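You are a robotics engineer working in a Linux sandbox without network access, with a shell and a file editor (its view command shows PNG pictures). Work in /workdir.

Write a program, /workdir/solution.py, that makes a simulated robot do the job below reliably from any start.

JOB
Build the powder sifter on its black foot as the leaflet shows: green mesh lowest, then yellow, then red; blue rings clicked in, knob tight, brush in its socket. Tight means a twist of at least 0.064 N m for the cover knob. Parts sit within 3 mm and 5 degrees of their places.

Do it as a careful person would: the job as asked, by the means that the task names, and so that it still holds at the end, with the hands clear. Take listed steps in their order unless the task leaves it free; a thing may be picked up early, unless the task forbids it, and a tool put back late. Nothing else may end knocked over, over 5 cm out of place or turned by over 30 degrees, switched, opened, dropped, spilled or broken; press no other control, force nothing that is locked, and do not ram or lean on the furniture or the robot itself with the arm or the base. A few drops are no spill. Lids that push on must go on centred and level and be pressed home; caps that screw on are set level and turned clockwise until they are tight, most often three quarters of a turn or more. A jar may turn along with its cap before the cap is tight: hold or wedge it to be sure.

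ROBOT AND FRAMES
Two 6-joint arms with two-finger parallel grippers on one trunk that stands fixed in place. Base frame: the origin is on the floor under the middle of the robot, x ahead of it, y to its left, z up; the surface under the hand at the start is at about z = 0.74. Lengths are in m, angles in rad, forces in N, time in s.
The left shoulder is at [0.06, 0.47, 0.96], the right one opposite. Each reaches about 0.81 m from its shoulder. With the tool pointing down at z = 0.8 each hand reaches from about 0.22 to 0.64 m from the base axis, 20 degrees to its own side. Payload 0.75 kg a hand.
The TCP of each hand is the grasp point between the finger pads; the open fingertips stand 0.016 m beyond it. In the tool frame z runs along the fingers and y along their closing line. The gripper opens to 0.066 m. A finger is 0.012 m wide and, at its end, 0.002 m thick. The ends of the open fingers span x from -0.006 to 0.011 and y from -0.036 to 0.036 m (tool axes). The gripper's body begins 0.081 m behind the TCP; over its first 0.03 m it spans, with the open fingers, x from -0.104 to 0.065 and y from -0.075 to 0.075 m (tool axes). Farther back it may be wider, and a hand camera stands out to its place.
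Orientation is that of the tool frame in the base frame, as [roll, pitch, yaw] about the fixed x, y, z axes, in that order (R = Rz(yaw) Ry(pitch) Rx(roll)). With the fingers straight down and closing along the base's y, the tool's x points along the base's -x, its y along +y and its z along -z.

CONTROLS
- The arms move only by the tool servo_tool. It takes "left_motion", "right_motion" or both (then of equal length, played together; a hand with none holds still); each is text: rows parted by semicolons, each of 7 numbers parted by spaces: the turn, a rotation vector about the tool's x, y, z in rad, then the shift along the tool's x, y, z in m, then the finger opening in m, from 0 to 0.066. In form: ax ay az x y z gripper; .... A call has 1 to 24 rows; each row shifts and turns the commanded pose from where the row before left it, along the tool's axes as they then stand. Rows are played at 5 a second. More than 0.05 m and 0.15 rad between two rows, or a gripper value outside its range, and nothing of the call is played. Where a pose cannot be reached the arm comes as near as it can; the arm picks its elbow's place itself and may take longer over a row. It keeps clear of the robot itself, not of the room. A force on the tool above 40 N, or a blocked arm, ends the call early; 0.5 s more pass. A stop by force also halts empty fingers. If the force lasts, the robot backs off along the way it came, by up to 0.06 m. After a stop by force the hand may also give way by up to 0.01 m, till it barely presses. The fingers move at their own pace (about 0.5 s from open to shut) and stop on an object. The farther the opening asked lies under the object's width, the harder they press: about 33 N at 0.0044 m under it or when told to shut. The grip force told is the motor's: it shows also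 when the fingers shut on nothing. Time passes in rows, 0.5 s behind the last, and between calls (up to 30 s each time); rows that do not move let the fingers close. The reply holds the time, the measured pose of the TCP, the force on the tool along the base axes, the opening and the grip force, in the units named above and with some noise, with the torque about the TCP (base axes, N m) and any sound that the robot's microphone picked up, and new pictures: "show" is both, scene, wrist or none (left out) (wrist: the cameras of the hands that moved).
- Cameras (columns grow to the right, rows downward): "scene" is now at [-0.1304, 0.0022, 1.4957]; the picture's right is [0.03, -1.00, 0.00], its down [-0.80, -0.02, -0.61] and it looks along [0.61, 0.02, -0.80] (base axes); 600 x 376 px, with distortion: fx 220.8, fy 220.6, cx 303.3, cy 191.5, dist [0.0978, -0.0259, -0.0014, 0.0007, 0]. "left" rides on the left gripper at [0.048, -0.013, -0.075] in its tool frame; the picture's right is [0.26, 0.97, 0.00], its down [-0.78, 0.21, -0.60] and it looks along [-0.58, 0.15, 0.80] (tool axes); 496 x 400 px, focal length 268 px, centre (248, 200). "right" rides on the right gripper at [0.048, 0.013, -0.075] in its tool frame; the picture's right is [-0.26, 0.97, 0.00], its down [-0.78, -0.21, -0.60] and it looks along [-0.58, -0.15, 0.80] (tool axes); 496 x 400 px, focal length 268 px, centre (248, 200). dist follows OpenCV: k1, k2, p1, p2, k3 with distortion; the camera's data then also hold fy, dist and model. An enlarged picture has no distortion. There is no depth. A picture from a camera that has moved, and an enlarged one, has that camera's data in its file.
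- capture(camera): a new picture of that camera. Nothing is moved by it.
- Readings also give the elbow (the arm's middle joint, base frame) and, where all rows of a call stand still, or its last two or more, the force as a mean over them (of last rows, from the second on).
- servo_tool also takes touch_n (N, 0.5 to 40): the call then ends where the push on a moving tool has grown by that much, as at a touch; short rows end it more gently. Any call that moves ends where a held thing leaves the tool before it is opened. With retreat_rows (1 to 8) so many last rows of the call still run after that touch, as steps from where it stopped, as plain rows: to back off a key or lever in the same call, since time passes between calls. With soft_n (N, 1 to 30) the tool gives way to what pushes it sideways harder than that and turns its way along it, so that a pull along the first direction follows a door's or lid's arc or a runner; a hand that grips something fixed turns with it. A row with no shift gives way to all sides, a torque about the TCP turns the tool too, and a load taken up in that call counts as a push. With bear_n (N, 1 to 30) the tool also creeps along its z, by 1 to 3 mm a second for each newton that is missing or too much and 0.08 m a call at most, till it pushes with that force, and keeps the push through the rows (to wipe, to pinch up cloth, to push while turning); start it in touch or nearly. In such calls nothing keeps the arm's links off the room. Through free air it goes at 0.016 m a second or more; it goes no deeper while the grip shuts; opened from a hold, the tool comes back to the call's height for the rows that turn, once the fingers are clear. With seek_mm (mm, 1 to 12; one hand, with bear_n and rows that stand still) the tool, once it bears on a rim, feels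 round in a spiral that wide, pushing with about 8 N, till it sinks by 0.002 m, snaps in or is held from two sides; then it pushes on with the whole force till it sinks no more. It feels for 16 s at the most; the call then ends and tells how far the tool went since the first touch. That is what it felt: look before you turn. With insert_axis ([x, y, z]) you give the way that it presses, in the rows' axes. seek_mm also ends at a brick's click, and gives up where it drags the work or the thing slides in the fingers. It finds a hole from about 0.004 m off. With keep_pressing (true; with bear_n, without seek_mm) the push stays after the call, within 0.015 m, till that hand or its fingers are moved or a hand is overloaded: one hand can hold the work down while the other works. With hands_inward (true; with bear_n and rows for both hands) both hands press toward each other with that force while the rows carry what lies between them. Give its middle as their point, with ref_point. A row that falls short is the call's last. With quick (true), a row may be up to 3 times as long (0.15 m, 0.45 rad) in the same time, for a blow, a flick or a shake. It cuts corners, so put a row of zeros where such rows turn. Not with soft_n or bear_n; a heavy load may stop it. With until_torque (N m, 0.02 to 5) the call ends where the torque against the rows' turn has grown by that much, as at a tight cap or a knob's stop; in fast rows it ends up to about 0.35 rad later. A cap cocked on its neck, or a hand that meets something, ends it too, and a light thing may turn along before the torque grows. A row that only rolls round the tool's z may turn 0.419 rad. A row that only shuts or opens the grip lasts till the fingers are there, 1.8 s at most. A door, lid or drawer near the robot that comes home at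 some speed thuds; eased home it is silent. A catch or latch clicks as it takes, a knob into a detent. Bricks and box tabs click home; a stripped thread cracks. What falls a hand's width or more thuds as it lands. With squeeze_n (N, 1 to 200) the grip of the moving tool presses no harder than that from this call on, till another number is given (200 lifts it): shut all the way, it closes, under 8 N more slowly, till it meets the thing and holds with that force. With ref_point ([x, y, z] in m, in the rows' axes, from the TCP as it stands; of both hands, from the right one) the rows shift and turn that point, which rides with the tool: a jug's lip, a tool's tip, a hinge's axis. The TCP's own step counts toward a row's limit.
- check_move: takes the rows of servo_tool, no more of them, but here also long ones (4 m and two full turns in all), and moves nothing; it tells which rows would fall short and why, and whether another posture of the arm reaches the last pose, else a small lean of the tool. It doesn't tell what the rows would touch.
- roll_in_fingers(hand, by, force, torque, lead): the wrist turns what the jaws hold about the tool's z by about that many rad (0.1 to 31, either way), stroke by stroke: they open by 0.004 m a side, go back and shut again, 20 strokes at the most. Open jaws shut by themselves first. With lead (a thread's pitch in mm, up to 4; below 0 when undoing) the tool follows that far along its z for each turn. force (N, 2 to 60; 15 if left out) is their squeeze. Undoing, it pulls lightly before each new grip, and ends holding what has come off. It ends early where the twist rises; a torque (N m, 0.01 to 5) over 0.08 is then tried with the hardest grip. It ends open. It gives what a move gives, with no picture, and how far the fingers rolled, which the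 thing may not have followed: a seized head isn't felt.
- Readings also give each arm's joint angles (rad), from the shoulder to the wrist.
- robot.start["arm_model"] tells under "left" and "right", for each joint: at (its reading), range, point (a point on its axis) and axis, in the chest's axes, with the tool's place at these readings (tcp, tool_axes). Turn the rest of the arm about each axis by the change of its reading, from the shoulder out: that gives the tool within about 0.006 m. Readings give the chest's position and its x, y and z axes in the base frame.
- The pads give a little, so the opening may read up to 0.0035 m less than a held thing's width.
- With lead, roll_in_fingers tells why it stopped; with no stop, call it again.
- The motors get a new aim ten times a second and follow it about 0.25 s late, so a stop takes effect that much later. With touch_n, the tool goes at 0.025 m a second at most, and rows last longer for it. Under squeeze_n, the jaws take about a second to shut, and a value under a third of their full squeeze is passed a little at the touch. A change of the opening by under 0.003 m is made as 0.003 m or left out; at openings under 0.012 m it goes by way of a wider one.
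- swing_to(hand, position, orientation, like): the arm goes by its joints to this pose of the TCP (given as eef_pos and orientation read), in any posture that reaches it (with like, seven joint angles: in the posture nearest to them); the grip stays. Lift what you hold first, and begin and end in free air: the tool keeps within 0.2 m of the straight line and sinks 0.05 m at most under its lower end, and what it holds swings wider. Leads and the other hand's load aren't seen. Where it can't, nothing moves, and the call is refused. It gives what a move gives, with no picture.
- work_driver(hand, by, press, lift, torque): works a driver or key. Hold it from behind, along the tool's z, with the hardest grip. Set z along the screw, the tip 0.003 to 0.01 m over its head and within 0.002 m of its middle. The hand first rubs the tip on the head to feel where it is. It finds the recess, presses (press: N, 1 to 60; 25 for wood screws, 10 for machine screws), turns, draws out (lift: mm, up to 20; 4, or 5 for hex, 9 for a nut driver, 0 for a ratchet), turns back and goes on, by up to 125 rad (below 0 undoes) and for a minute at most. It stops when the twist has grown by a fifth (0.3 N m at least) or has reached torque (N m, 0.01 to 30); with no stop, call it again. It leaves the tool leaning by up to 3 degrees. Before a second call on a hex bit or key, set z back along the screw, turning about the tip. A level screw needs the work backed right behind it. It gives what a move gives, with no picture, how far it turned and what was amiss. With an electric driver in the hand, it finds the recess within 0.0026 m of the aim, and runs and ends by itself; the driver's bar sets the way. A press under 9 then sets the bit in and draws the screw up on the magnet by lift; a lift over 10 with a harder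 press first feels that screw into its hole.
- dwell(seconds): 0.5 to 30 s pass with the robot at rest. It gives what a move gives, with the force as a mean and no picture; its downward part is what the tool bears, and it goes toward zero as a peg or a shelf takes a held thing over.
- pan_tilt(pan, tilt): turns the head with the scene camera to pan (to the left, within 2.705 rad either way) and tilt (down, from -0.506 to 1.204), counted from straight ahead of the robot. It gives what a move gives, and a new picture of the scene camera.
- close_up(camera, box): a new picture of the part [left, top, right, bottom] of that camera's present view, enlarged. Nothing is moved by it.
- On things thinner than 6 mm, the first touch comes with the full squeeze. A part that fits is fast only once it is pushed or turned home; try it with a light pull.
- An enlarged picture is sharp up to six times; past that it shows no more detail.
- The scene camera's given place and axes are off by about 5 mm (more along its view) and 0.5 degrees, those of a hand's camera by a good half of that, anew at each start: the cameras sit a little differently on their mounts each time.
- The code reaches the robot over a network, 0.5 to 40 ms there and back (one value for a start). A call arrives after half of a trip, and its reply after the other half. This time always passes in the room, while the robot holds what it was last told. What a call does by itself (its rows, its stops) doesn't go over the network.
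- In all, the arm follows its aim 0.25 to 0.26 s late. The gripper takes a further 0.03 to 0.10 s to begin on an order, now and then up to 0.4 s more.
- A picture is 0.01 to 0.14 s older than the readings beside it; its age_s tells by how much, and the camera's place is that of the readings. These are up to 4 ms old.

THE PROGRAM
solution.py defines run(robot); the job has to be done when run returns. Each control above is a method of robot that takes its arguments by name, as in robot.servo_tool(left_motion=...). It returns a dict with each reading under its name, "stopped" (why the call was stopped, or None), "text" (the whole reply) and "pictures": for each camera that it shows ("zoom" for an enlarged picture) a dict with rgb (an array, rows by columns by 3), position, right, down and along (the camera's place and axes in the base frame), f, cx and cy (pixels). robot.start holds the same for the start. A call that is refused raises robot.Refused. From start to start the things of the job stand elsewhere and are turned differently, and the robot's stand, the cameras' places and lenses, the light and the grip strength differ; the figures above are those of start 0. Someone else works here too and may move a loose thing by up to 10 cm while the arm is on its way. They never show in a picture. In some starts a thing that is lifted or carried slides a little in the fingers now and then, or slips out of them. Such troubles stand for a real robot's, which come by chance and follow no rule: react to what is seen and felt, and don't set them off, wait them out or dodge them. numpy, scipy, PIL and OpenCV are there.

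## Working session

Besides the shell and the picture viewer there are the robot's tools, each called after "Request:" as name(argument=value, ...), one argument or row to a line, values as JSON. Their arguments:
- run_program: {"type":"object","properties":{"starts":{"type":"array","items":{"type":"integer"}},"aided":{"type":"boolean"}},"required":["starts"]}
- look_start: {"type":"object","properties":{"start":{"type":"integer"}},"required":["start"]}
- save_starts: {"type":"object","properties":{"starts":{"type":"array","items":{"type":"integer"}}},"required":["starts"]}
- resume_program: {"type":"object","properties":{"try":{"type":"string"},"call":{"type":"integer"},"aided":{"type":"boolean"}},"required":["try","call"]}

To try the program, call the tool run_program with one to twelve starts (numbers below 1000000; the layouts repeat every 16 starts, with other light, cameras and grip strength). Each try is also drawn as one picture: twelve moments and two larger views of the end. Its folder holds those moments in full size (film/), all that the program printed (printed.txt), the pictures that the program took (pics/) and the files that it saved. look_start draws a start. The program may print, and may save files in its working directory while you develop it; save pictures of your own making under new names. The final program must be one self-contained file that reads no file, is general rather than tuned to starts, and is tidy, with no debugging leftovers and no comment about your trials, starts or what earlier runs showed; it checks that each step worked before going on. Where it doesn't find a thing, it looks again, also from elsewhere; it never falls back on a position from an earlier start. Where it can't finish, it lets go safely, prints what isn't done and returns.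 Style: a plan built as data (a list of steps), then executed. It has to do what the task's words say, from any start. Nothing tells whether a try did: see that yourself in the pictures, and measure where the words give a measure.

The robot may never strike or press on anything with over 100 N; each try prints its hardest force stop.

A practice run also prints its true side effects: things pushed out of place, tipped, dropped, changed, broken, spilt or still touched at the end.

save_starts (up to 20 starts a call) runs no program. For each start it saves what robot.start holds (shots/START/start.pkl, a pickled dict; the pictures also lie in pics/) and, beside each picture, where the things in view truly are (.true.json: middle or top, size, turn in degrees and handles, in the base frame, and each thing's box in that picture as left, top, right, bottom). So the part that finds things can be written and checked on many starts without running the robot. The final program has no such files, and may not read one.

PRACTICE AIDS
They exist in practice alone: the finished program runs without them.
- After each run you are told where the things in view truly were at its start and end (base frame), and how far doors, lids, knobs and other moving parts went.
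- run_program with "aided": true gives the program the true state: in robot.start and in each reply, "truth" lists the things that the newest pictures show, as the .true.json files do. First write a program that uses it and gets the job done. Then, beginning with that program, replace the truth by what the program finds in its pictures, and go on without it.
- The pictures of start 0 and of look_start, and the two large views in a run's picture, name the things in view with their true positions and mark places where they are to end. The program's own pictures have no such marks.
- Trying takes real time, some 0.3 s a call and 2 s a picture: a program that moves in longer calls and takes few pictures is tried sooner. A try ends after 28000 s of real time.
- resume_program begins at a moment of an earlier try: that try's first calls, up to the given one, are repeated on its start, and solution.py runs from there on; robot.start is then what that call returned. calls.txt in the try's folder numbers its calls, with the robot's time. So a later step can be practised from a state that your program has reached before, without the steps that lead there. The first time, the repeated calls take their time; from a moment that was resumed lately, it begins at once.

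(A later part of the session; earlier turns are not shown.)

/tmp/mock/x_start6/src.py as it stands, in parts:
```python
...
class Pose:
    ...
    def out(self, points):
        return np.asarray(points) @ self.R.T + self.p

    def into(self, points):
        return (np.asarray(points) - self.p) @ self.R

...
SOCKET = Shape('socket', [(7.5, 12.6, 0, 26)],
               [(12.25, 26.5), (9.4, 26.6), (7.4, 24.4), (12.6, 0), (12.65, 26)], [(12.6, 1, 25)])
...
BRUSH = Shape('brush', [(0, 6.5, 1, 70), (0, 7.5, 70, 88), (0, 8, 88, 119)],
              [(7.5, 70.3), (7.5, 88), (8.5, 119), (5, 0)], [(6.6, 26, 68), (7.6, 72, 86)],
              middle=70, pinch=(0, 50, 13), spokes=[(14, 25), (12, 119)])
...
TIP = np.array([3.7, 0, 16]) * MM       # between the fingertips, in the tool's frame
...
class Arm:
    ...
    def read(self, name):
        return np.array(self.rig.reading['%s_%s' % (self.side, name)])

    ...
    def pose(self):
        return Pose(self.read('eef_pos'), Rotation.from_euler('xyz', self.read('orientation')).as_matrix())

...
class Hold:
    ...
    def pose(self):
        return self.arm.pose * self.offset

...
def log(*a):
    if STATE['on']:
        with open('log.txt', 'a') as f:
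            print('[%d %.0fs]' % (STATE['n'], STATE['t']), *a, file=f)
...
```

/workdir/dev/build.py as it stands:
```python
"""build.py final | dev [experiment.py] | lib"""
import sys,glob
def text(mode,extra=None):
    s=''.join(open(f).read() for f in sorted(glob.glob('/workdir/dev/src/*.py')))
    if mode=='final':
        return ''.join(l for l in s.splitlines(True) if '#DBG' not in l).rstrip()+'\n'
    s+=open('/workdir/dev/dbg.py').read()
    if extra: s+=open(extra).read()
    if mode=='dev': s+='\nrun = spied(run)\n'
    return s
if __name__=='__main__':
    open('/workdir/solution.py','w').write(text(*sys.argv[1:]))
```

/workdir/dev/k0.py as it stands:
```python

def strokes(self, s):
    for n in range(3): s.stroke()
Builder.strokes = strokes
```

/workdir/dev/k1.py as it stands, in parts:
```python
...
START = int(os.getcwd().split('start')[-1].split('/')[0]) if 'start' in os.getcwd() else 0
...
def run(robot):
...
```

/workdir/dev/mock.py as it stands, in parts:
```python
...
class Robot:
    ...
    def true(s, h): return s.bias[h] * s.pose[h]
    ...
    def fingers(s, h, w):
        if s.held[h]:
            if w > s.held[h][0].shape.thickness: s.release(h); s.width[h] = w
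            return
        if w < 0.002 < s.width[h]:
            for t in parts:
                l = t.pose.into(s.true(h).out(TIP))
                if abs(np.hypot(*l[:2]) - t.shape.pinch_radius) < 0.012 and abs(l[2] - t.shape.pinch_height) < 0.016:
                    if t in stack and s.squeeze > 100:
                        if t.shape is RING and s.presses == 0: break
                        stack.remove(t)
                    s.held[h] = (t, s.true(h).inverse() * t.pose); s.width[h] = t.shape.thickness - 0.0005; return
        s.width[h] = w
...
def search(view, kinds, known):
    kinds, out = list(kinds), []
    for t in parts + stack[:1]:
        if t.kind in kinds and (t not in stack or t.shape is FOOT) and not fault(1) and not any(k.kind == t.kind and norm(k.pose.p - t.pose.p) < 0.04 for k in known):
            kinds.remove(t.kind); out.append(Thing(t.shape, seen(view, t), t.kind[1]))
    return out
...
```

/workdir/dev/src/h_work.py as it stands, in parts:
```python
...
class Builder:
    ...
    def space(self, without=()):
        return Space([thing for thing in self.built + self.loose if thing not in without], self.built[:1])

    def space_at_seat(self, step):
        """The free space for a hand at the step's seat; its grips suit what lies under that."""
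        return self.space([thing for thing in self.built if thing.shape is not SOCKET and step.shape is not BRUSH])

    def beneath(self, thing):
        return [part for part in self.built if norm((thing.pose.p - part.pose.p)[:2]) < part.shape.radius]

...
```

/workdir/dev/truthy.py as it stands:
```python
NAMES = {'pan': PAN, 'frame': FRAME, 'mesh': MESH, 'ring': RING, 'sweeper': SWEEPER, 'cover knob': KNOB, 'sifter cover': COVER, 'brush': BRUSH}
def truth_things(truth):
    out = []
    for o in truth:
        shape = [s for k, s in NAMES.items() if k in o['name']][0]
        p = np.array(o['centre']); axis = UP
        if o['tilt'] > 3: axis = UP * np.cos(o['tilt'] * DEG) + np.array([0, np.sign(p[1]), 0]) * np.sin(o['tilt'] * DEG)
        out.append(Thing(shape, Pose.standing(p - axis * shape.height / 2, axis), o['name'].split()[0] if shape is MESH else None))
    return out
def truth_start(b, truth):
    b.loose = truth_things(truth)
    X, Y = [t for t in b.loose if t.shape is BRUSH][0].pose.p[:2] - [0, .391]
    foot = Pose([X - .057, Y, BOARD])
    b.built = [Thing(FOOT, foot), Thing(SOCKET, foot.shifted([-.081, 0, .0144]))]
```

```bash
cd /workdir/dev; python - <<'EOF'
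p='mock.py'; s=open(p).read()
s=s.replace("            for t in parts:\n                l =","            for t in sorted(parts, key=lambda t: abs(t.pose.into(s.true(h).out(TIP))[2] - t.shape.pinch_height)):\n                l =")
open(p,'w').write(s)
EOF
sed -n '/WORLD askew/,$p' /tmp/mock/x_start1/log.txt | head -30 | cut -c1-150
```

```text
[38 44s]       WORLD askew pan
[38 44s]       WORLD seated pan [-0.2204  0.07    1.6236]
[41 50s]    fit pan [2.2203 0.1463 9.0613] 0.6
[41 50s] SEATED pan [2.2203 0.1463 9.0613] [4.9334 0.1061] 0.6
[45 56s]    fit foot [ 0.1831 -0.11    0.0229] 0.6
[46 56s]    fit foot [ 0.0961 -0.0296  0.12  ] 0.6
[47 56s]    fit pan [1.9904 0.0521 8.7569] 0.6
[47 56s] SEATED pan [1.9904 0.0521 8.7569] [ 5.1561 -0.0845] 0.6
[50 61s]    fit foot [-0.0849  0.5008 -0.2176] 0.6
[51 61s]    fit foot [0.0985 0.0276 0.2026] 0.6
[52 61s]    fit pan [ 2.023  -0.2956  9.107 ] 0.6
[52 61s] SEATED pan [ 2.023  -0.2956  9.107 ] [5.113  0.0972] 0.6
[52 61s] SETBACK the pan does not sit right
[55 66s]    fit foot [-0.3324 -0.1448 -0.2026] 0.6
[56 66s]    fit foot [ 0.3829 -0.0673 -0.2702] 0.6
[57 66s]    fit pan [1.9175 0.1003 9.4811] 0.6
[57 66s] SEATED pan [1.9175 0.1003 9.4811] [5.0616 0.1262] 0.6
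[60 71s]    fit foot [ 0.0255 -0.1645  0.2226] 0.6
[61 71s]    fit foot [ 0.0442 -0.0548 -0.3876] 0.6
[62 71s]    fit pan [2.0954 0.0759 9.0969] 0.6
[62 71s] SEATED pan [2.0954 0.0759 9.0969] [5.2486 0.1712] 0.6
[62 71s] choice inf
[62 71s] SETBACK there is no way to take the pan
[63 71s]       WORLD moved mesh
[65 76s]    fit foot [0.0989 0.1579 0.5462] 0.6
[66 76s]    fit foot [-0.2352 -0.0039 -0.239 ] 0.6
[67 76s]    fit pan [1.7412 0.0312 9.1278] 0.6
[67 76s] SEATED pan [1.7412 0.0312 9.1278] [5.1709 0.022 ] 0.6
[70 81s]    fit foot [-0.1014  0.1434  0.3557] 0.6
[71 81s]    fit foot [ 0.0548 -0.1241 -0.2468] 0.6
```

```bash
cd /workdir/dev; python - <<'EOF'
p='src/h_work.py'; s=open(p).read()
s=s.replace('''        return self.space([thing for thing in self.built if thing.shape is not SOCKET and step.shape is not BRUSH])
''','''        under = [thing for thing in self.built if thing.shape is not SOCKET and step.shape is not BRUSH]
        return self.space(under + [thing for thing in self.loose if self.beneath(thing)])
''')
open(p,'w').write(s)
EOF
(for a in "6 0 0" "8 0 0" "10 0 0"; do python mock.py $a /workdir/dev/k1.py 2>&1 | tail -3; done; for a in "2 2 0.03" "3 3 0.03" "4 4 0.03" "5 5 0.03"; do python mock.py $a /workdir/dev/k0.py 2>&1 | tail -5; done ) & (for a in "0 0 0" "1 1 0.05" "7 7 0.03" "9 9 0.03" "11 11 0.03" "12 12 0.03"; do python mock.py $a /workdir/dev/k0.py 2>&1 | tail -5; done); wait; grep -h "SETBACK" /tmp/mock/*/log.txt | sed 's/.*SETBACK//' | sort | uniq -c | sort -rn
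```

```text
start 6 seed 0 sim 362 s real 2 s stack 4 setbacks 0 bad rows 0
start 8 seed 0 sim 331 s real 2 s stack 4 setbacks 0 bad rows 0
start 10 seed 0 sim 361 s real 2 s stack 4 setbacks 0 bad rows 0
The sifter is built.
start 0 seed 0 sim 787 s real 9 s stack 16 setbacks 0 bad rows 0
The sifter is built.
start 2 seed 2 sim 881 s real 8 s stack 16 setbacks 6 bad rows 0
The sifter is built.
start 1 seed 1 sim 930 s real 7 s stack 16 setbacks 5 bad rows 0
The sifter is built.
start 3 seed 3 sim 778 s real 8 s stack 16 setbacks 3 bad rows 0
The sifter is built.
start 7 seed 7 sim 729 s real 7 s stack 16 setbacks 0 bad rows 0
The sifter is built.
start 4 seed 4 sim 779 s real 9 s stack 16 setbacks 7 bad rows 0
The sifter is built.
start 9 seed 9 sim 793 s real 8 s stack 16 setbacks 1 bad rows 0
The sifter is built.
start 5 seed 5 sim 1001 s real 11 s stack 16 setbacks 5 bad rows 0
The sifter is built.
start 11 seed 11 sim 1046 s real 11 s stack 16 setbacks 6 bad rows 0
The sifter is built.
start 12 seed 12 sim 982 s real 9 s stack 16 setbacks 5 bad rows 0
      3  the right arm does not reach
      3  the pan does not sit right
      3  the cover does not sit right
      2  there is no place to watch from
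      2  the sweeper has slipped out
      2  the ring is not where it was
      2  the mesh has slipped out
      2  the knob is not seen on the cover
      2  the frame is not seen in its place
      2  the cover has slipped out
      2  out of sight
      1  there is no room to set the pan down
      1  the sweeper does not sit right
      1  the ring is not seen in the fingers
      1  the ring has slipped out
      1  the ring does not sit right
      1  the right arm was stopped on its way
      1  the right arm was stopped at the knob
      1  the pan is not seen in the fingers
      1  the mesh is not where it was
      1  the left arm was stopped on its way
      1  the foot is not to be seen
      1  the cover is not where it was
      1  the brush does not sit right
```

```bash
cd /workdir/dev; python build.py dev k1.py
(while true; do free -m | sed -n 2p >> /tmp/mem.log; uptime >> /tmp/mem.log; sleep 60; done > /dev/null 2>&1 &)
```

```text
(no output)
```

Request:
run_program(
  starts=[134,17,37,56,73,90,96,114,136,131],
  aided=true,
)

```text
start 134: the program ran to its end; ended at 517 s after 415 calls; force stops 0; side effects: none; picture: runs/019_start134/film.png
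truly, at the start (base frame, m): sifter pan middle [0.55, 0.125, 0.77], turned -90.0 degrees; sifter frame middle [0.303, 0.089, 0.77], turned 139.0 degrees; green fine mesh middle [0.278, -0.106, 0.763], turned -12.0 degrees; lump sweeper middle [0.44, 0.182, 0.759], turned -90.0 degrees; sifter frame middle [0.33, 0.253, 0.77], turned -90.0 degrees; yellow medium mesh middle [0.372, -0.438, 0.763], turned 10.0 degrees; lump sweeper middle [0.467, 0.415, 0.759], turned -177.0 degrees; sifter frame middle [0.339, 0.41, 0.77], turned 127.0 degrees; red coarse mesh middle [0.316, -0.252, 0.763], turned 91.0 degrees; lump sweeper middle [0.392, -0.134, 0.759], turned -32.0 degrees; sifter cover middle [0.558, 0.292, 0.769], turned 8.0 degrees; sieve brush middle [0.55, 0.381, 0.811], turned -90.0 degrees; blue clamp ring middle [0.55, -0.145, 0.762], turned -90.0 degrees; blue clamp ring middle [0.55, -0.273, 0.762], turned -90.0 degrees; blue clamp ring middle [0.526, -0.466, 0.76], turned 6.0 degrees; cover knob middle [0.431, -0.316, 0.761], turned 48.0 degrees
truly, at the end (base frame, m): sifter pan middle [0.488, -0.011, 0.784], turned -156.0 degrees; sifter frame middle [0.303, 0.089, 0.77], turned 139.0 degrees; green fine mesh middle [0.278, -0.106, 0.763], turned -12.0 degrees; lump sweeper middle [0.44, 0.182, 0.759], turned -90.0 degrees; sifter frame middle [0.33, 0.253, 0.77], turned -90.0 degrees; yellow medium mesh middle [0.372, -0.438, 0.763], turned 10.0 degrees; lump sweeper middle [0.467, 0.414, 0.759], turned -177.0 degrees; sifter frame middle [0.339, 0.41, 0.77], turned 127.0 degrees; red coarse mesh middle [0.316, -0.252, 0.763], turned 91.0 degrees; lump sweeper middle [0.391, -0.134, 0.759], turned -32.0 degrees; sifter cover middle [0.487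, -0.011, 0.812], turned -65.0 degrees; sieve brush middle [0.405, -0.01, 0.825], turned -64.0 degrees; blue clamp ring middle [0.55, -0.145, 0.762], turned -90.0 degrees; blue clamp ring middle [0.55, -0.273, 0.762], turned -90.0 degrees; blue clamp ring middle [0.526, -0.467, 0.76], turned 6.0 degrees; cover knob middle [0.487, -0.011, 0.827], turned 9.0 degrees

start 17: the program ran to its end; ended at 500 s after 418 calls; force stops 0; side effects: none; picture: runs/019_start17/film.png
truly, at the start (base frame, m): sifter pan middle [0.6, 0.125, 0.77], turned -90.0 degrees; sifter frame middle [0.363, 0.079, 0.77], turned 94.0 degrees; green fine mesh middle [0.336, -0.057, 0.763], turned 53.0 degrees; lump sweeper middle [0.491, 0.168, 0.759], turned -102.0 degrees; sifter frame middle [0.333, 0.249, 0.77], turned 8.0 degrees; yellow medium mesh middle [0.436, -0.424, 0.763], turned 28.0 degrees; lump sweeper middle [0.494, 0.409, 0.759], turned -117.0 degrees; sifter frame middle [0.38, 0.381, 0.77], turned -90.0 degrees; red coarse mesh middle [0.345, -0.251, 0.763], turned 87.0 degrees; lump sweeper middle [0.318, -0.362, 0.759], turned 119.0 degrees; sifter cover middle [0.545, 0.29, 0.769], turned -98.0 degrees; sieve brush middle [0.6, 0.381, 0.811], turned -90.0 degrees; blue clamp ring middle [0.6, -0.145, 0.762], turned -90.0 degrees; blue clamp ring middle [0.6, -0.273, 0.762], turned -90.0 degrees; blue clamp ring middle [0.609, -0.436, 0.762], turned -109.0 degrees; cover knob middle [0.488, -0.112, 0.761], turned -92.0 degrees
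truly, at the end (base frame, m): sifter pan middle [0.539, -0.011, 0.784], turned -136.0 degrees; sifter frame middle [0.363, 0.079, 0.77], turned 93.0 degrees; green fine mesh middle [0.336, -0.057, 0.763], turned 53.0 degrees; lump sweeper middle [0.491, 0.168, 0.759], turned -102.0 degrees; sifter frame middle [0.333, 0.249, 0.77], turned 8.0 degrees; yellow medium mesh middle [0.436, -0.424, 0.763], turned 28.0 degrees; lump sweeper middle [0.494, 0.409, 0.759], turned -117.0 degrees; sifter frame middle [0.38, 0.381, 0.77], turned -90.0 degrees; red coarse mesh middle [0.345, -0.251, 0.763], turned 87.0 degrees; lump sweeper middle [0.318, -0.362, 0.759], turned 119.0 degrees; sifter cover middle [0.538, -0.011, 0.812], turned 132.0 degrees; sieve brush middle [0.455, -0.01, 0.825], turned -61.0 degrees; blue clamp ring middle [0.6, -0.145, 0.762], turned -90.0 degrees; blue clamp ring middle [0.6, -0.273, 0.762], turned -90.0 degrees; blue clamp ring middle [0.609, -0.436, 0.762], turned -109.0 degrees; cover knob middle [0.538, -0.011, 0.83], turned -89.0 degrees

start 37: the program ran to its end; ended at 585 s after 470 calls; force stops 0; side effects: none; picture: runs/019_start37/film.png
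truly, at the start (base frame, m): sifter pan middle [0.6, 0.025, 0.77], turned -90.0 degrees; sifter frame middle [0.38, 0.025, 0.77], turned -90.0 degrees; green fine mesh middle [0.38, -0.245, 0.763], turned -90.0 degrees; lump sweeper middle [0.489, 0.173, 0.759], turned -93.0 degrees; sifter frame middle [0.338, 0.19, 0.77], turned -38.0 degrees; yellow medium mesh middle [0.416, -0.542, 0.763], turned 176.0 degrees; lump sweeper middle [0.502, 0.339, 0.76], turned -128.0 degrees; sifter frame middle [0.339, 0.35, 0.766], turned -64.0 degrees; red coarse mesh middle [0.349, -0.388, 0.763], turned 9.0 degrees; lump sweeper middle [0.355, -0.136, 0.759], turned -72.0 degrees; sifter cover middle [0.609, 0.18, 0.769], turned 13.0 degrees; sieve brush middle [0.6, 0.281, 0.811], turned -90.0 degrees; blue clamp ring middle [0.6, -0.245, 0.762], turned -90.0 degrees; blue clamp ring middle [0.6, -0.373, 0.762], turned -90.0 degrees; blue clamp ring middle [0.662, -0.564, 0.757], turned 40.0 degrees; cover knob middle [0.464, -0.396, 0.761], turned -47.0 degrees
truly, at the end (base frame, m): sifter pan middle [0.54, -0.111, 0.784], turned -59.0 degrees; sifter frame middle [0.38, 0.025, 0.77], turned -90.0 degrees; green fine mesh middle [0.38, -0.245, 0.763], turned -90.0 degrees; lump sweeper middle [0.489, 0.173, 0.759], turned -93.0 degrees; sifter frame middle [0.338, 0.19, 0.77], turned -38.0 degrees; yellow medium mesh middle [0.416, -0.542, 0.763], turned 176.0 degrees; lump sweeper middle [0.502, 0.339, 0.76], turned -128.0 degrees; sifter frame middle [0.339, 0.351, 0.766], turned -64.0 degrees; red coarse mesh middle [0.349, -0.388, 0.763], turned 9.0 degrees; lump sweeper middle [0.355, -0.137, 0.759], turned -72.0 degrees; sifter cover middle [0.54, -0.112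, 0.812], turned 175.0 degrees; sieve brush middle [0.456, -0.11, 0.825], turned -67.0 degrees; blue clamp ring middle [0.6, -0.245, 0.762], turned -90.0 degrees; blue clamp ring middle [0.6, -0.373, 0.762], turned -90.0 degrees; blue clamp ring middle [0.663, -0.565, 0.757], turned 40.0 degrees; cover knob middle [0.54, -0.112, 0.827], turned -1.0 degrees

start 56: the program ran to its end; ended at 496 s after 429 calls; force stops 0; side effects: none; picture: runs/019_start56/film.png
truly, at the start (base frame, m): sifter pan middle [0.65, 0.125, 0.77], turned -90.0 degrees; sifter frame middle [0.407, 0.057, 0.77], turned -27.0 degrees; green fine mesh middle [0.403, -0.126, 0.763], turned 139.0 degrees; lump sweeper middle [0.53, 0.146, 0.759], turned -48.0 degrees; sifter frame middle [0.411, 0.213, 0.77], turned -173.0 degrees; yellow medium mesh middle [0.451, -0.403, 0.763], turned 0.0 degrees; lump sweeper middle [0.532, 0.306, 0.759], turned 26.0 degrees; sifter frame middle [0.515, 0.451, 0.768], turned 13.0 degrees; red coarse mesh middle [0.391, -0.268, 0.763], turned 168.0 degrees; lump sweeper middle [0.532, -0.182, 0.759], turned 38.0 degrees; sifter cover middle [0.65, 0.253, 0.769], turned -90.0 degrees; sieve brush middle [0.65, 0.381, 0.811], turned -90.0 degrees; blue clamp ring middle [0.65, -0.145, 0.762], turned -90.0 degrees; blue clamp ring middle [0.65, -0.273, 0.762], turned -90.0 degrees; blue clamp ring middle [0.669, -0.434, 0.762], turned -66.0 degrees; cover knob middle [0.564, -0.326, 0.761], turned 56.0 degrees
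truly, at the end (base frame, m): sifter pan middle [0.591, -0.01, 0.784], turned -131.0 degrees; sifter frame middle [0.407, 0.057, 0.77], turned -27.0 degrees; green fine mesh middle [0.403, -0.126, 0.763], turned 139.0 degrees; lump sweeper middle [0.53, 0.146, 0.759], turned -48.0 degrees; sifter frame middle [0.411, 0.213, 0.77], turned -173.0 degrees; yellow medium mesh middle [0.451, -0.403, 0.763], turned 0.0 degrees; lump sweeper middle [0.532, 0.306, 0.759], turned 26.0 degrees; sifter frame middle [0.515, 0.451, 0.768], turned 13.0 degrees; red coarse mesh middle [0.391, -0.268, 0.763], turned 168.0 degrees; lump sweeper middle [0.532, -0.182, 0.759], turned 38.0 degrees; sifter cover middle [0.591, -0.009, 0.812], turned -99.0 degrees; sieve brush middle [0.506, -0.011, 0.825], turned -64.0 degrees; blue clamp ring middle [0.65, -0.145, 0.762], turned -90.0 degrees; blue clamp ring middle [0.65, -0.273, 0.762], turned -90.0 degrees; blue clamp ring middle [0.669, -0.434, 0.762], turned -67.0 degrees; cover knob middle [0.591, -0.009, 0.83], turned 33.0 degrees

start 73: the program ran to its end; ended at 93 s after 87 calls; force stops 0; side effects: sifter pan is still touched; picture: runs/019_start73/film.png
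truly, at the start (base frame, m): sifter pan middle [0.6, 0.075, 0.77], turned -90.0 degrees; sifter frame middle [0.354, 0.009, 0.77], turned 170.0 degrees; green fine mesh middle [0.38, -0.195, 0.763], turned -90.0 degrees; lump sweeper middle [0.476, 0.136, 0.759], turned 5.0 degrees; sifter frame middle [0.38, 0.203, 0.77], turned -90.0 degrees; yellow medium mesh middle [0.368, -0.501, 0.763], turned 24.0 degrees; lump sweeper middle [0.517, 0.31, 0.759], turned 33.0 degrees; sifter frame middle [0.38, 0.331, 0.77], turned -90.0 degrees; red coarse mesh middle [0.37, -0.343, 0.763], turned 19.0 degrees; lump sweeper middle [0.476, -0.483, 0.759], turned 171.0 degrees; sifter cover middle [0.6, 0.203, 0.769], turned -90.0 degrees; sieve brush middle [0.6, 0.331, 0.811], turned -90.0 degrees; blue clamp ring middle [0.6, -0.195, 0.762], turned -90.0 degrees; blue clamp ring middle [0.6, -0.323, 0.762], turned -90.0 degrees; blue clamp ring middle [0.615, -0.512, 0.761], turned 175.0 degrees; cover knob middle [0.381, -0.11, 0.761], turned -121.0 degrees
truly, at the end (base frame, m): sifter pan middle [0.541, -0.064, 0.835], turned -51.0 degrees; sifter frame middle [0.353, 0.009, 0.77], turned 170.0 degrees; green fine mesh middle [0.38, -0.195, 0.763], turned -90.0 degrees; lump sweeper middle [0.476, 0.136, 0.759], turned 5.0 degrees; sifter frame middle [0.38, 0.203, 0.77], turned -90.0 degrees; yellow medium mesh middle [0.368, -0.501, 0.763], turned 24.0 degrees; lump sweeper middle [0.517, 0.31, 0.759], turned 33.0 degrees; sifter frame middle [0.38, 0.331, 0.77], turned -90.0 degrees; red coarse mesh middle [0.37, -0.343, 0.763], turned 19.0 degrees; lump sweeper middle [0.476, -0.483, 0.759], turned 171.0 degrees; sifter cover middle [0.6, 0.203, 0.769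], turned -90.0 degrees; sieve brush middle [0.6, 0.331, 0.811], turned -90.0 degrees; blue clamp ring middle [0.6, -0.195, 0.762], turned -90.0 degrees; blue clamp ring middle [0.6, -0.323, 0.762], turned -90.0 degrees; blue clamp ring middle [0.615, -0.512, 0.761], turned 175.0 degrees; cover knob middle [0.381, -0.11, 0.761], turned -121.0 degrees
86, in solve
    raise Setback('the %s arm does not reach' % self.side)
<run_path>.Setback: the left arm does not reach

start 90: the program ran to its end; ended at 522 s after 424 calls; force stops 0; side effects: none; picture: runs/019_start90/film.png
truly, at the start (base frame, m): sifter pan middle [0.504, 0.293, 0.77], turned 178.0 degrees; sifter frame middle [0.331, 0.054, 0.77], turned -2.0 degrees; green fine mesh middle [0.368, -0.085, 0.763], turned -70.0 degrees; lump sweeper middle [0.436, 0.154, 0.759], turned -104.0 degrees; sifter frame middle [0.363, 0.284, 0.77], turned 136.0 degrees; yellow medium mesh middle [0.379, -0.418, 0.761], turned 129.0 degrees; lump sweeper middle [0.521, 0.436, 0.759], turned 139.0 degrees; sifter frame middle [0.337, 0.487, 0.766], turned 69.0 degrees; red coarse mesh middle [0.346, -0.211, 0.763], turned 86.0 degrees; lump sweeper middle [0.481, -0.126, 0.759], turned -153.0 degrees; sifter cover middle [0.647, 0.337, 0.769], turned 12.0 degrees; sieve brush middle [0.6, 0.431, 0.811], turned -90.0 degrees; blue clamp ring middle [0.6, -0.095, 0.762], turned -90.0 degrees; blue clamp ring middle [0.6, -0.223, 0.762], turned -90.0 degrees; blue clamp ring middle [0.597, -0.389, 0.762], turned 79.0 degrees; cover knob middle [0.44, -0.239, 0.761], turned 52.0 degrees
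truly, at the end (base frame, m): sifter pan middle [0.54, 0.039, 0.784], turned -79.0 degrees; sifter frame middle [0.331, 0.054, 0.77], turned -2.0 degrees; green fine mesh middle [0.368, -0.085, 0.763], turned -70.0 degrees; lump sweeper middle [0.436, 0.154, 0.759], turned -104.0 degrees; sifter frame middle [0.363, 0.284, 0.77], turned 136.0 degrees; yellow medium mesh middle [0.379, -0.419, 0.761], turned 129.0 degrees; lump sweeper middle [0.521, 0.436, 0.759], turned 139.0 degrees; sifter frame middle [0.337, 0.488, 0.766], turned 69.0 degrees; red coarse mesh middle [0.346, -0.211, 0.763], turned 86.0 degrees; lump sweeper middle [0.481, -0.126, 0.759], turned -153.0 degrees; sifter cover middle [0.54, 0.039, 0.812], turned -99.0 degrees; sieve brush middle [0.456, 0.039, 0.825], turned -56.0 degrees; blue clamp ring middle [0.6, -0.095, 0.762], turned -90.0 degrees; blue clamp ring middle [0.6, -0.223, 0.762], turned -90.0 degrees; blue clamp ring middle [0.597, -0.389, 0.762], turned 79.0 degrees; cover knob middle [0.54, 0.039, 0.827], turned 14.0 degrees

start 96: the program ran to its end; ended at 518 s after 425 calls; force stops 0; side effects: none; picture: runs/019_start96/film.png
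truly, at the start (base frame, m): sifter pan middle [0.55, 0.025, 0.77], turned -90.0 degrees; sifter frame middle [0.33, 0.025, 0.77], turned -90.0 degrees; green fine mesh middle [0.292, -0.212, 0.763], turned 30.0 degrees; lump sweeper middle [0.293, -0.086, 0.759], turned 28.0 degrees; sifter frame middle [0.33, 0.153, 0.77], turned -90.0 degrees; yellow medium mesh middle [0.373, -0.529, 0.763], turned -6.0 degrees; lump sweeper middle [0.451, 0.353, 0.753], turned 150.0 degrees; sifter frame middle [0.33, 0.281, 0.77], turned -90.0 degrees; red coarse mesh middle [0.307, -0.358, 0.763], turned 102.0 degrees; lump sweeper middle [0.44, -0.273, 0.759], turned 133.0 degrees; sifter cover middle [0.55, 0.153, 0.769], turned -90.0 degrees; sieve brush middle [0.55, 0.281, 0.811], turned -90.0 degrees; blue clamp ring middle [0.55, -0.245, 0.762], turned -90.0 degrees; blue clamp ring middle [0.55, -0.373, 0.762], turned -90.0 degrees; blue clamp ring middle [0.586, -0.519, 0.762], turned -49.0 degrees; cover knob middle [0.468, -0.418, 0.761], turned -178.0 degrees
truly, at the end (base frame, m): sifter pan middle [0.49, -0.108, 0.784], turned -67.0 degrees; sifter frame middle [0.33, 0.025, 0.77], turned -90.0 degrees; green fine mesh middle [0.292, -0.212, 0.763], turned 30.0 degrees; lump sweeper middle [0.293, -0.086, 0.759], turned 28.0 degrees; sifter frame middle [0.33, 0.153, 0.77], turned -90.0 degrees; yellow medium mesh middle [0.373, -0.529, 0.763], turned -6.0 degrees; lump sweeper middle [0.451, 0.354, 0.753], turned 150.0 degrees; sifter frame middle [0.33, 0.281, 0.77], turned -90.0 degrees; red coarse mesh middle [0.307, -0.358, 0.763], turned 102.0 degrees; lump sweeper middle [0.44, -0.273, 0.759], turned 133.0 degrees; sifter cover middle [0.49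, -0.107, 0.812], turned 118.0 degrees; sieve brush middle [0.406, -0.109, 0.825], turned -64.0 degrees; blue clamp ring middle [0.55, -0.245, 0.762], turned -90.0 degrees; blue clamp ring middle [0.55, -0.373, 0.762], turned -90.0 degrees; blue clamp ring middle [0.586, -0.519, 0.762], turned -49.0 degrees; cover knob middle [0.49, -0.107, 0.827], turned 87.0 degrees

start 114: the program ran to its end; ended at 533 s after 427 calls; force stops 0; side effects: none; picture: runs/019_start114/film.png
truly, at the start (base frame, m): sifter pan middle [0.6, 0.125, 0.77], turned -90.0 degrees; sifter frame middle [0.334, 0.093, 0.77], turned 35.0 degrees; green fine mesh middle [0.341, -0.091, 0.763], turned -58.0 degrees; lump sweeper middle [0.665, 0.438, 0.757], turned -151.0 degrees; sifter frame middle [0.38, 0.253, 0.77], turned -90.0 degrees; yellow medium mesh middle [0.369, -0.45, 0.763], turned 85.0 degrees; lump sweeper middle [0.483, 0.441, 0.759], turned 110.0 degrees; sifter frame middle [0.346, 0.448, 0.766], turned -98.0 degrees; red coarse mesh middle [0.348, -0.234, 0.763], turned 136.0 degrees; lump sweeper middle [0.489, -0.184, 0.759], turned 81.0 degrees; sifter cover middle [0.495, 0.269, 0.769], turned 179.0 degrees; sieve brush middle [0.6, 0.381, 0.811], turned -90.0 degrees; blue clamp ring middle [0.6, -0.145, 0.762], turned -90.0 degrees; blue clamp ring middle [0.6, -0.273, 0.762], turned -90.0 degrees; blue clamp ring middle [0.591, -0.416, 0.762], turned 163.0 degrees; cover knob middle [0.474, -0.375, 0.761], turned 31.0 degrees
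truly, at the end (base frame, m): sifter pan middle [0.541, -0.009, 0.784], turned -139.0 degrees; sifter frame middle [0.334, 0.093, 0.77], turned 35.0 degrees; green fine mesh middle [0.341, -0.091, 0.763], turned -58.0 degrees; lump sweeper middle [0.667, 0.438, 0.757], turned -150.0 degrees; sifter frame middle [0.38, 0.253, 0.77], turned -90.0 degrees; yellow medium mesh middle [0.369, -0.45, 0.763], turned 85.0 degrees; lump sweeper middle [0.483, 0.441, 0.759], turned 110.0 degrees; sifter frame middle [0.345, 0.448, 0.766], turned -99.0 degrees; red coarse mesh middle [0.348, -0.234, 0.763], turned 136.0 degrees; lump sweeper middle [0.489, -0.184, 0.759], turned 81.0 degrees; sifter cover middle [0.542, -0.009, 0.812], turned 123.0 degrees; sieve brush middle [0.457, -0.01, 0.825], turned -62.0 degrees; blue clamp ring middle [0.6, -0.145, 0.762], turned -90.0 degrees; blue clamp ring middle [0.6, -0.273, 0.762], turned -90.0 degrees; blue clamp ring middle [0.591, -0.416, 0.762], turned 163.0 degrees; cover knob middle [0.542, -0.009, 0.827], turned 36.0 degrees

start 136: the program ran to its end; ended at 299 s after 304 calls; force stops 0; side effects: none; picture: runs/019_start136/film.png
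truly, at the start (base frame, m): sifter pan middle [0.65, 0.125, 0.77], turned -90.0 degrees; sifter frame middle [0.407, 0.057, 0.77], turned -27.0 degrees; green fine mesh middle [0.403, -0.126, 0.763], turned 139.0 degrees; lump sweeper middle [0.53, 0.146, 0.759], turned -48.0 degrees; sifter frame middle [0.411, 0.213, 0.77], turned -173.0 degrees; yellow medium mesh middle [0.451, -0.403, 0.763], turned 0.0 degrees; lump sweeper middle [0.532, 0.306, 0.759], turned 26.0 degrees; sifter frame middle [0.515, 0.451, 0.768], turned 13.0 degrees; red coarse mesh middle [0.391, -0.268, 0.763], turned 168.0 degrees; lump sweeper middle [0.532, -0.182, 0.759], turned 38.0 degrees; sifter cover middle [0.65, 0.253, 0.769], turned -90.0 degrees; sieve brush middle [0.65, 0.381, 0.811], turned -90.0 degrees; blue clamp ring middle [0.65, -0.145, 0.762], turned -90.0 degrees; blue clamp ring middle [0.65, -0.273, 0.762], turned -90.0 degrees; blue clamp ring middle [0.669, -0.434, 0.762], turned -66.0 degrees; cover knob middle [0.564, -0.326, 0.761], turned 56.0 degrees
truly, at the end (base frame, m): sifter pan middle [0.59, -0.009, 0.784], turned -130.0 degrees; sifter frame middle [0.407, 0.057, 0.77], turned -27.0 degrees; green fine mesh middle [0.403, -0.126, 0.763], turned 139.0 degrees; lump sweeper middle [0.53, 0.146, 0.759], turned -48.0 degrees; sifter frame middle [0.411, 0.213, 0.77], turned -173.0 degrees; yellow medium mesh middle [0.451, -0.403, 0.763], turned 0.0 degrees; lump sweeper middle [0.532, 0.306, 0.759], turned 26.0 degrees; sifter frame middle [0.515, 0.451, 0.768], turned 13.0 degrees; red coarse mesh middle [0.391, -0.268, 0.763], turned 168.0 degrees; lump sweeper middle [0.532, -0.182, 0.759], turned 38.0 degrees; sifter cover middle [0.514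, -0.075, 0.78], turned -114.0 degrees; sieve brush middle [0.65, 0.381, 0.811], turned -90.0 degrees; blue clamp ring middle [0.65, -0.145, 0.762], turned -90.0 degrees; blue clamp ring middle [0.65, -0.273, 0.762], turned -90.0 degrees; blue clamp ring middle [0.669, -0.434, 0.762], turned -66.0 degrees; cover knob middle [0.509, -0.078, 0.801], turned 14.0 degrees
 1551, in sight
    raise Lost('the %s is not where it was' % shape.name)
<run_path>.Lost: the knob is not where it was

start 131: the program ran to its end; ended at 549 s after 443 calls; force stops 0; side effects: none; picture: runs/019_start131/film.png
truly, at the start (base frame, m): sifter pan middle [0.6, 0.125, 0.77], turned -90.0 degrees; sifter frame middle [0.336, 0.126, 0.77], turned -84.0 degrees; green fine mesh middle [0.333, -0.143, 0.763], turned -137.0 degrees; lump sweeper middle [0.488, 0.401, 0.759], turned 56.0 degrees; sifter frame middle [0.38, 0.253, 0.77], turned -90.0 degrees; yellow medium mesh middle [0.344, -0.431, 0.763], turned 148.0 degrees; lump sweeper middle [0.459, 0.107, 0.759], turned -1.0 degrees; sifter frame middle [0.38, 0.381, 0.77], turned -90.0 degrees; red coarse mesh middle [0.356, -0.292, 0.763], turned -62.0 degrees; lump sweeper middle [0.373, 0.003, 0.759], turned 106.0 degrees; sifter cover middle [0.572, 0.259, 0.769], turned -157.0 degrees; sieve brush middle [0.6, 0.381, 0.811], turned -90.0 degrees; blue clamp ring middle [0.6, -0.145, 0.762], turned -90.0 degrees; blue clamp ring middle [0.6, -0.273, 0.762], turned -90.0 degrees; blue clamp ring middle [0.59, -0.442, 0.762], turned -106.0 degrees; cover knob middle [0.463, -0.453, 0.761], turned 14.0 degrees
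truly, at the end (base frame, m): sifter pan middle [0.538, -0.011, 0.784], turned -135.0 degrees; sifter frame middle [0.336, 0.126, 0.77], turned -84.0 degrees; green fine mesh middle [0.333, -0.143, 0.763], turned -137.0 degrees; lump sweeper middle [0.488, 0.4, 0.759], turned 56.0 degrees; sifter frame middle [0.38, 0.253, 0.77], turned -90.0 degrees; yellow medium mesh middle [0.344, -0.431, 0.763], turned 148.0 degrees; lump sweeper middle [0.459, 0.107, 0.759], turned -1.0 degrees; sifter frame middle [0.38, 0.381, 0.77], turned -90.0 degrees; red coarse mesh middle [0.356, -0.292, 0.763], turned -62.0 degrees; lump sweeper middle [0.373, 0.002, 0.759], turned 106.0 degrees; sifter cover middle [0.536, -0.01, 0.812], turned 135.0 degrees; sieve brush middle [0.456, -0.011, 0.825], turned -57.0 degrees; blue clamp ring middle [0.6, -0.145, 0.762], turned -90.0 degrees; blue clamp ring middle [0.6, -0.273, 0.762], turned -90.0 degrees; blue clamp ring middle [0.59, -0.442, 0.762], turned -106.0 degrees; cover knob middle [0.536, -0.01, 0.827], turned 159.0 degrees
```

```bash
tail -6 /tmp/mem.log; sort -k3 -n /tmp/mem.log | grep Mem | tail -1; cd /workdir/runs; for s in 134 17 37 56 90 96 114 131; do echo "== $s"; grep -h -E "stroke |VARIANT|SETBACK|TEXT" 019_start$s/log.txt | cut -c1-150; python - <<EOF
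import re
L=open('019_start$s/log.txt').read().split('\n')
out=[];prev=None;cur=''
for l in L:
    m=re.search(r'STROKE (\d+) height (\S+) twist (\S+)',l)
    if m: cur='h%s t%s'%(m.group(2),m.group(3)[:-1])
    if 'TRUTH' in l:
        y={n:float(v) for n,v in re.findall(r'(knob|cover|pan) \[[^\]]*\] yaw (\S+)',l)}
        if prev: out.append(cur+' k%d c%d'%tuple((y.get(n,0)-prev.get(n,0)+180)%360-180 for n in ('knob','cover')))
        prev=y
print(' | '.join(out))
EOF
done
```

```text
Mem:            3984        1214        2568          13         438        2770
 12:02:37 up  5:15,  0 users,  load average: 0.31, 0.20, 0.20
Mem:            3984         541        3179          13         499        3442
 12:03:37 up  5:16,  0 users,  load average: 0.24, 0.20, 0.20
Mem:            3984         376        3117          13         727        3607
 12:04:37 up  5:17,  0 users,  load average: 0.20, 0.19, 0.19
Mem:            3984        1595        2146          13         472        2389
== 134
[135 143s] stroke right 17 lean 30
[210 198s] VARIANT 8 15
h5.66 t0.09 k-111 c0 | h5.35 t0.15 k-114 c0 | h5.04 t0.10 k-110 c0 | h4.74 t0.06 k-116 c-1 | h4.45 t0.08 k-111 c0 | h4.07 t0.05 k-116 c-2 | h3.76 t0.15 k-107 c-1 | h3.41 t0.10 k-116 c-2 | h3.24 t0.01 k-110 c-1 | h2.91 t0.06 k-115 c-2 | h2.57 t0.05 k-111 c-1 | h2.24 t0.06 k-114 c0 | h2.02 t0.04 k-110 c-1 | h1.65 t0.07 k-116 c1 | h1.34 t-0.01 k-109 c-1 | h0.97 t0.15 k-115 c0 | h0.71 t0.03 k-112 c0 | h0.35 t0.12 k-117 c0 | h0.05 t0.06 k-111 c0 | h-0.00 t0.15 k-82 c-52 | h-0.06 t0.22 k-91 c-91 | h-0.03 t0.19 k-89 c-89 | h-0.05 t0.16 k-91 c-91
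== 17
[131 138s] stroke right 13 lean 42
[191 182s] VARIANT 0 15
h5.79 t0.14 k-81 c-46 | h5.60 t0.07 k-81 c-14 | h5.65 t0.08 k-81 c-64 | h5.30 t0.09 k-87 c-7 | h5.22 t0.06 k-81 c-36 | h5.04 t0.09 k-82 c-19 | h5.11 t0.05 k-81 c-73 | h4.86 t0.05 k-79 c-40 | h4.76 t0.08 k-83 c-31 | h4.62 t0.05 k-83 c-10 | h4.53 t0.10 k-81 c-36 | h4.20 t0.07 k-81 c-14 | h4.01 t0.12 k-79 c0 | h3.89 t0.09 k-82 c-27 | h3.76 t0.11 k-81 c-14 | h3.45 t0.08 k-82 c-14 | h3.30 t0.06 k-81 c-8 | h3.19 t0.07 k-77 c-44 | h3.08 t0.06 k-83 c-6 | h2.88 t0.04 k-81 c-49 | h2.79 t0.10 k-82 c-43 | h2.80 t0.08 k-80 c-70 | h2.72 t0.14 k-78 c-34 | h2.51 t0.07 k-82 c-41 | h2.28 t0.09 k-82 c-7 | h2.19 t0.08 k-80 c-39
== 37
[72 82s]    TEXT servo_tool ["stopped in row 9 (left hand): the force on the tool changed by as much as was asked; the commanded pose now lies on the 
[157 182s] stroke right 17 lean 30
[232 238s] VARIANT 4 15
h5.49 t0.10 k-113 c0 | h5.23 t0.11 k-112 c0 | h4.89 t0.08 k-114 c0 | h4.56 t0.08 k-112 c1 | h4.37 t0.13 k-113 c0 | h4.00 t0.06 k-114 c0 | h3.56 t0.07 k-114 c-1 | h3.41 t0.09 k-112 c-1 | h3.17 t0.10 k-115 c0 | h2.81 t0.09 k-113 c0 | h2.54 t0.06 k-114 c-1 | h2.30 t0.07 k-113 c0 | h1.78 t0.12 k-114 c-2 | h1.55 t0.04 k-113 c-1 | h1.30 t0.10 k-114 c-1 | h0.93 t0.11 k-112 c-1 | h0.70 t0.06 k-114 c-1 | h0.46 t0.09 k-113 c0 | h0.05 t0.16 k-113 c-2 | h-0.15 t0.20 k-112 c-105 | h-0.06 t0.16 k-113 c-111 | h-0.02 t0.12 k-112 c-112 | h-0.07 t0.13 k-113 c-112
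== 56
[76 82s]    TEXT swing_to ['stopped (left hand): the held thing left the tool; the commanded pose is now the measured one']
[76 82s] SETBACK the left arm was stopped on its way
[162 182s] stroke right 9 lean 42
[207 216s] VARIANT 12 15
h5.88 t0.12 k-54 c-1 | h5.68 t0.12 k-57 c-2 | h5.64 t0.10 k-49 c-1 | h5.39 t0.14 k-44 c0 | h5.28 t0.12 k-45 c1 | h5.12 t0.10 k-46 c-1 | h5.09 t0.10 k-43 c1 | h4.87 t0.08 k-48 c1 | h4.80 t0.08 k-43 c-3 | h4.64 t0.10 k-45 c0 | h4.66 t0.11 k-49 c0 | h4.39 t0.11 k-41 c-1 | h4.26 t0.12 k-45 c0 | h4.14 t0.10 k-45 c-1 | h4.12 t0.13 k-48 c1 | h3.87 t0.13 k-43 c2 | h3.75 t0.09 k-44 c-1 | h3.60 t0.06 k-47 c0 | h3.57 t0.10 k-44 c-1 | h3.33 t0.13 k-46 c4 | h3.23 t0.11 k-46 c5 | h3.12 t0.11 k-45 c1 | h2.99 t0.13 k-42 c-1 | h2.85 t0.08 k-48 c3 | h2.75 t0.15 k-42 c0 | h2.52 t0.10 k-47 c4
== 90
[127 140s] stroke left 15 lean 33
[196 192s] VARIANT 8 33
h5.67 t0.13 k-101 c1 | h5.46 t0.12 k-99 c0 | h5.07 t0.14 k-98 c0 | h4.95 t0.10 k-99 c1 | h4.56 t0.14 k-99 c-1 | h4.30 t-0.08 k-101 c1 | h3.98 t0.09 k-99 c0 | h3.83 t0.11 k-98 c0 | h3.54 t0.12 k-98 c0 | h3.19 t0.14 k-100 c1 | h2.84 t0.13 k-100 c1 | h2.71 t0.09 k-99 c1 | h2.44 t0.15 k-98 c1 | h2.17 t0.11 k-99 c0 | h1.82 t0.12 k-100 c1 | h1.49 t0.08 k-103 c1 | h1.32 t0.08 k-95 c1 | h1.06 t0.16 k-98 c0 | h0.68 t0.07 k-100 c2 | h0.40 t0.13 k-99 c1 | h0.25 t0.08 k-103 c1 | h0.01 t0.18 k-95 c-34 | h-0.02 t0.17 k-90 c-90 | h0.04 t0.16 k-89 c-89 | h0.00 t0.21 k-91 c-91 | h0.02 t0.19 k-90 c-89
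== 96
[144 150s] stroke right 17 lean 30
[219 207s] VARIANT 4 33
h5.63 t0.15 k-114 c-2 | h5.41 t0.09 k-112 c-2 | h5.02 t0.15 k-114 c-2 | h4.59 t0.15 k-111 c-2 | h4.40 t0.10 k-115 c-3 | h4.17 t0.14 k-111 c-4 | h3.77 t0.09 k-116 c-3 | h3.60 t0.11 k-113 c-5 | h3.23 t0.13 k-116 c-3 | h2.92 t0.16 k-113 c-2 | h2.67 t0.13 k-117 c-4 | h2.37 t0.16 k-114 c-1 | h1.96 t0.10 k-115 c-2 | h1.79 t0.12 k-114 c-2 | h1.40 t0.14 k-114 c-5 | h0.88 t0.11 k-115 c-3 | h0.78 t0.08 k-114 c-3 | h0.53 t0.11 k-114 c-1 | h0.11 t0.11 k-112 c-2 | h0.09 t0.41 k-113 c-65 | h0.04 t0.24 k-109 c-110 | h-0.02 t0.37 k-114 c-113 | h-0.09 t0.26 k-110 c-111
== 114
[96 108s] SETBACK the knob is not where it was
[143 159s] stroke right 13 lean 42
[203 206s] VARIANT 15 25
h5.55 t0.12 k-82 c0 | h5.32 t0.12 k-81 c-1 | h5.12 t0.12 k-75 c1 | h4.81 t0.18 k-84 c0 | h4.56 t0.08 k-89 c-1 | h4.35 t0.15 k-90 c0 | h4.09 t0.12 k-90 c-1 | h3.83 t0.11 k-90 c0 | h3.62 t0.15 k-93 c0 | h3.30 t0.10 k-87 c0 | h3.17 t0.09 k-84 c-1 | h2.88 t0.15 k-82 c0 | h2.62 t0.11 k-80 c2 | h2.42 t0.15 k-75 c1 | h2.29 t0.13 k-85 c-2 | h2.05 t0.15 k-89 c-1 | h1.84 t0.14 k-90 c-1 | h1.62 t0.08 k-89 c3 | h1.38 t0.11 k-91 c-1 | h1.03 t0.09 k-90 c-2 | h0.82 t0.16 k-90 c0 | h0.55 t0.10 k-89 c0 | h0.37 t0.14 k-90 c0 | h0.09 t0.11 k-93 c2 | h-0.09 t0.33 k-89 c-5 | h-0.26 t0.35 k-77 c-77
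== 131
[59 61s] SETBACK the cover is not where it was
[151 160s] stroke right 13 lean 39
[211 206s] VARIANT 8 15
h5.71 t0.18 k-83 c0 | h5.45 t0.13 k-81 c0 | h5.30 t0.13 k-81 c-1 | h5.11 t0.11 k-74 c0 | h4.75 t0.10 k-85 c-1 | h4.55 t0.07 k-82 c0 | h4.33 t0.11 k-82 c1 | h4.08 t0.09 k-80 c0 | h3.86 t0.10 k-75 c-1 | h3.69 t0.06 k-85 c-1 | h3.46 t0.08 k-83 c0 | h3.26 t0.12 k-80 c0 | h2.98 t0.13 k-79 c0 | h2.75 t0.11 k-79 c0 | h2.56 t0.10 k-86 c0 | h2.25 t0.14 k-85 c-1 | h2.18 t0.09 k-83 c0 | h1.88 t0.11 k-82 c0 | h1.74 t0.13 k-78 c0 | h1.39 t0.10 k-79 c-1 | h1.24 t0.21 k-86 c0 | h0.99 t0.07 k-83 c-1 | h0.77 t0.10 k-81 c1 | h0.51 t0.12 k-73 c0 | h0.34 t0.08 k-81 c0 | h0.11 t0.16 k-89 c0
```

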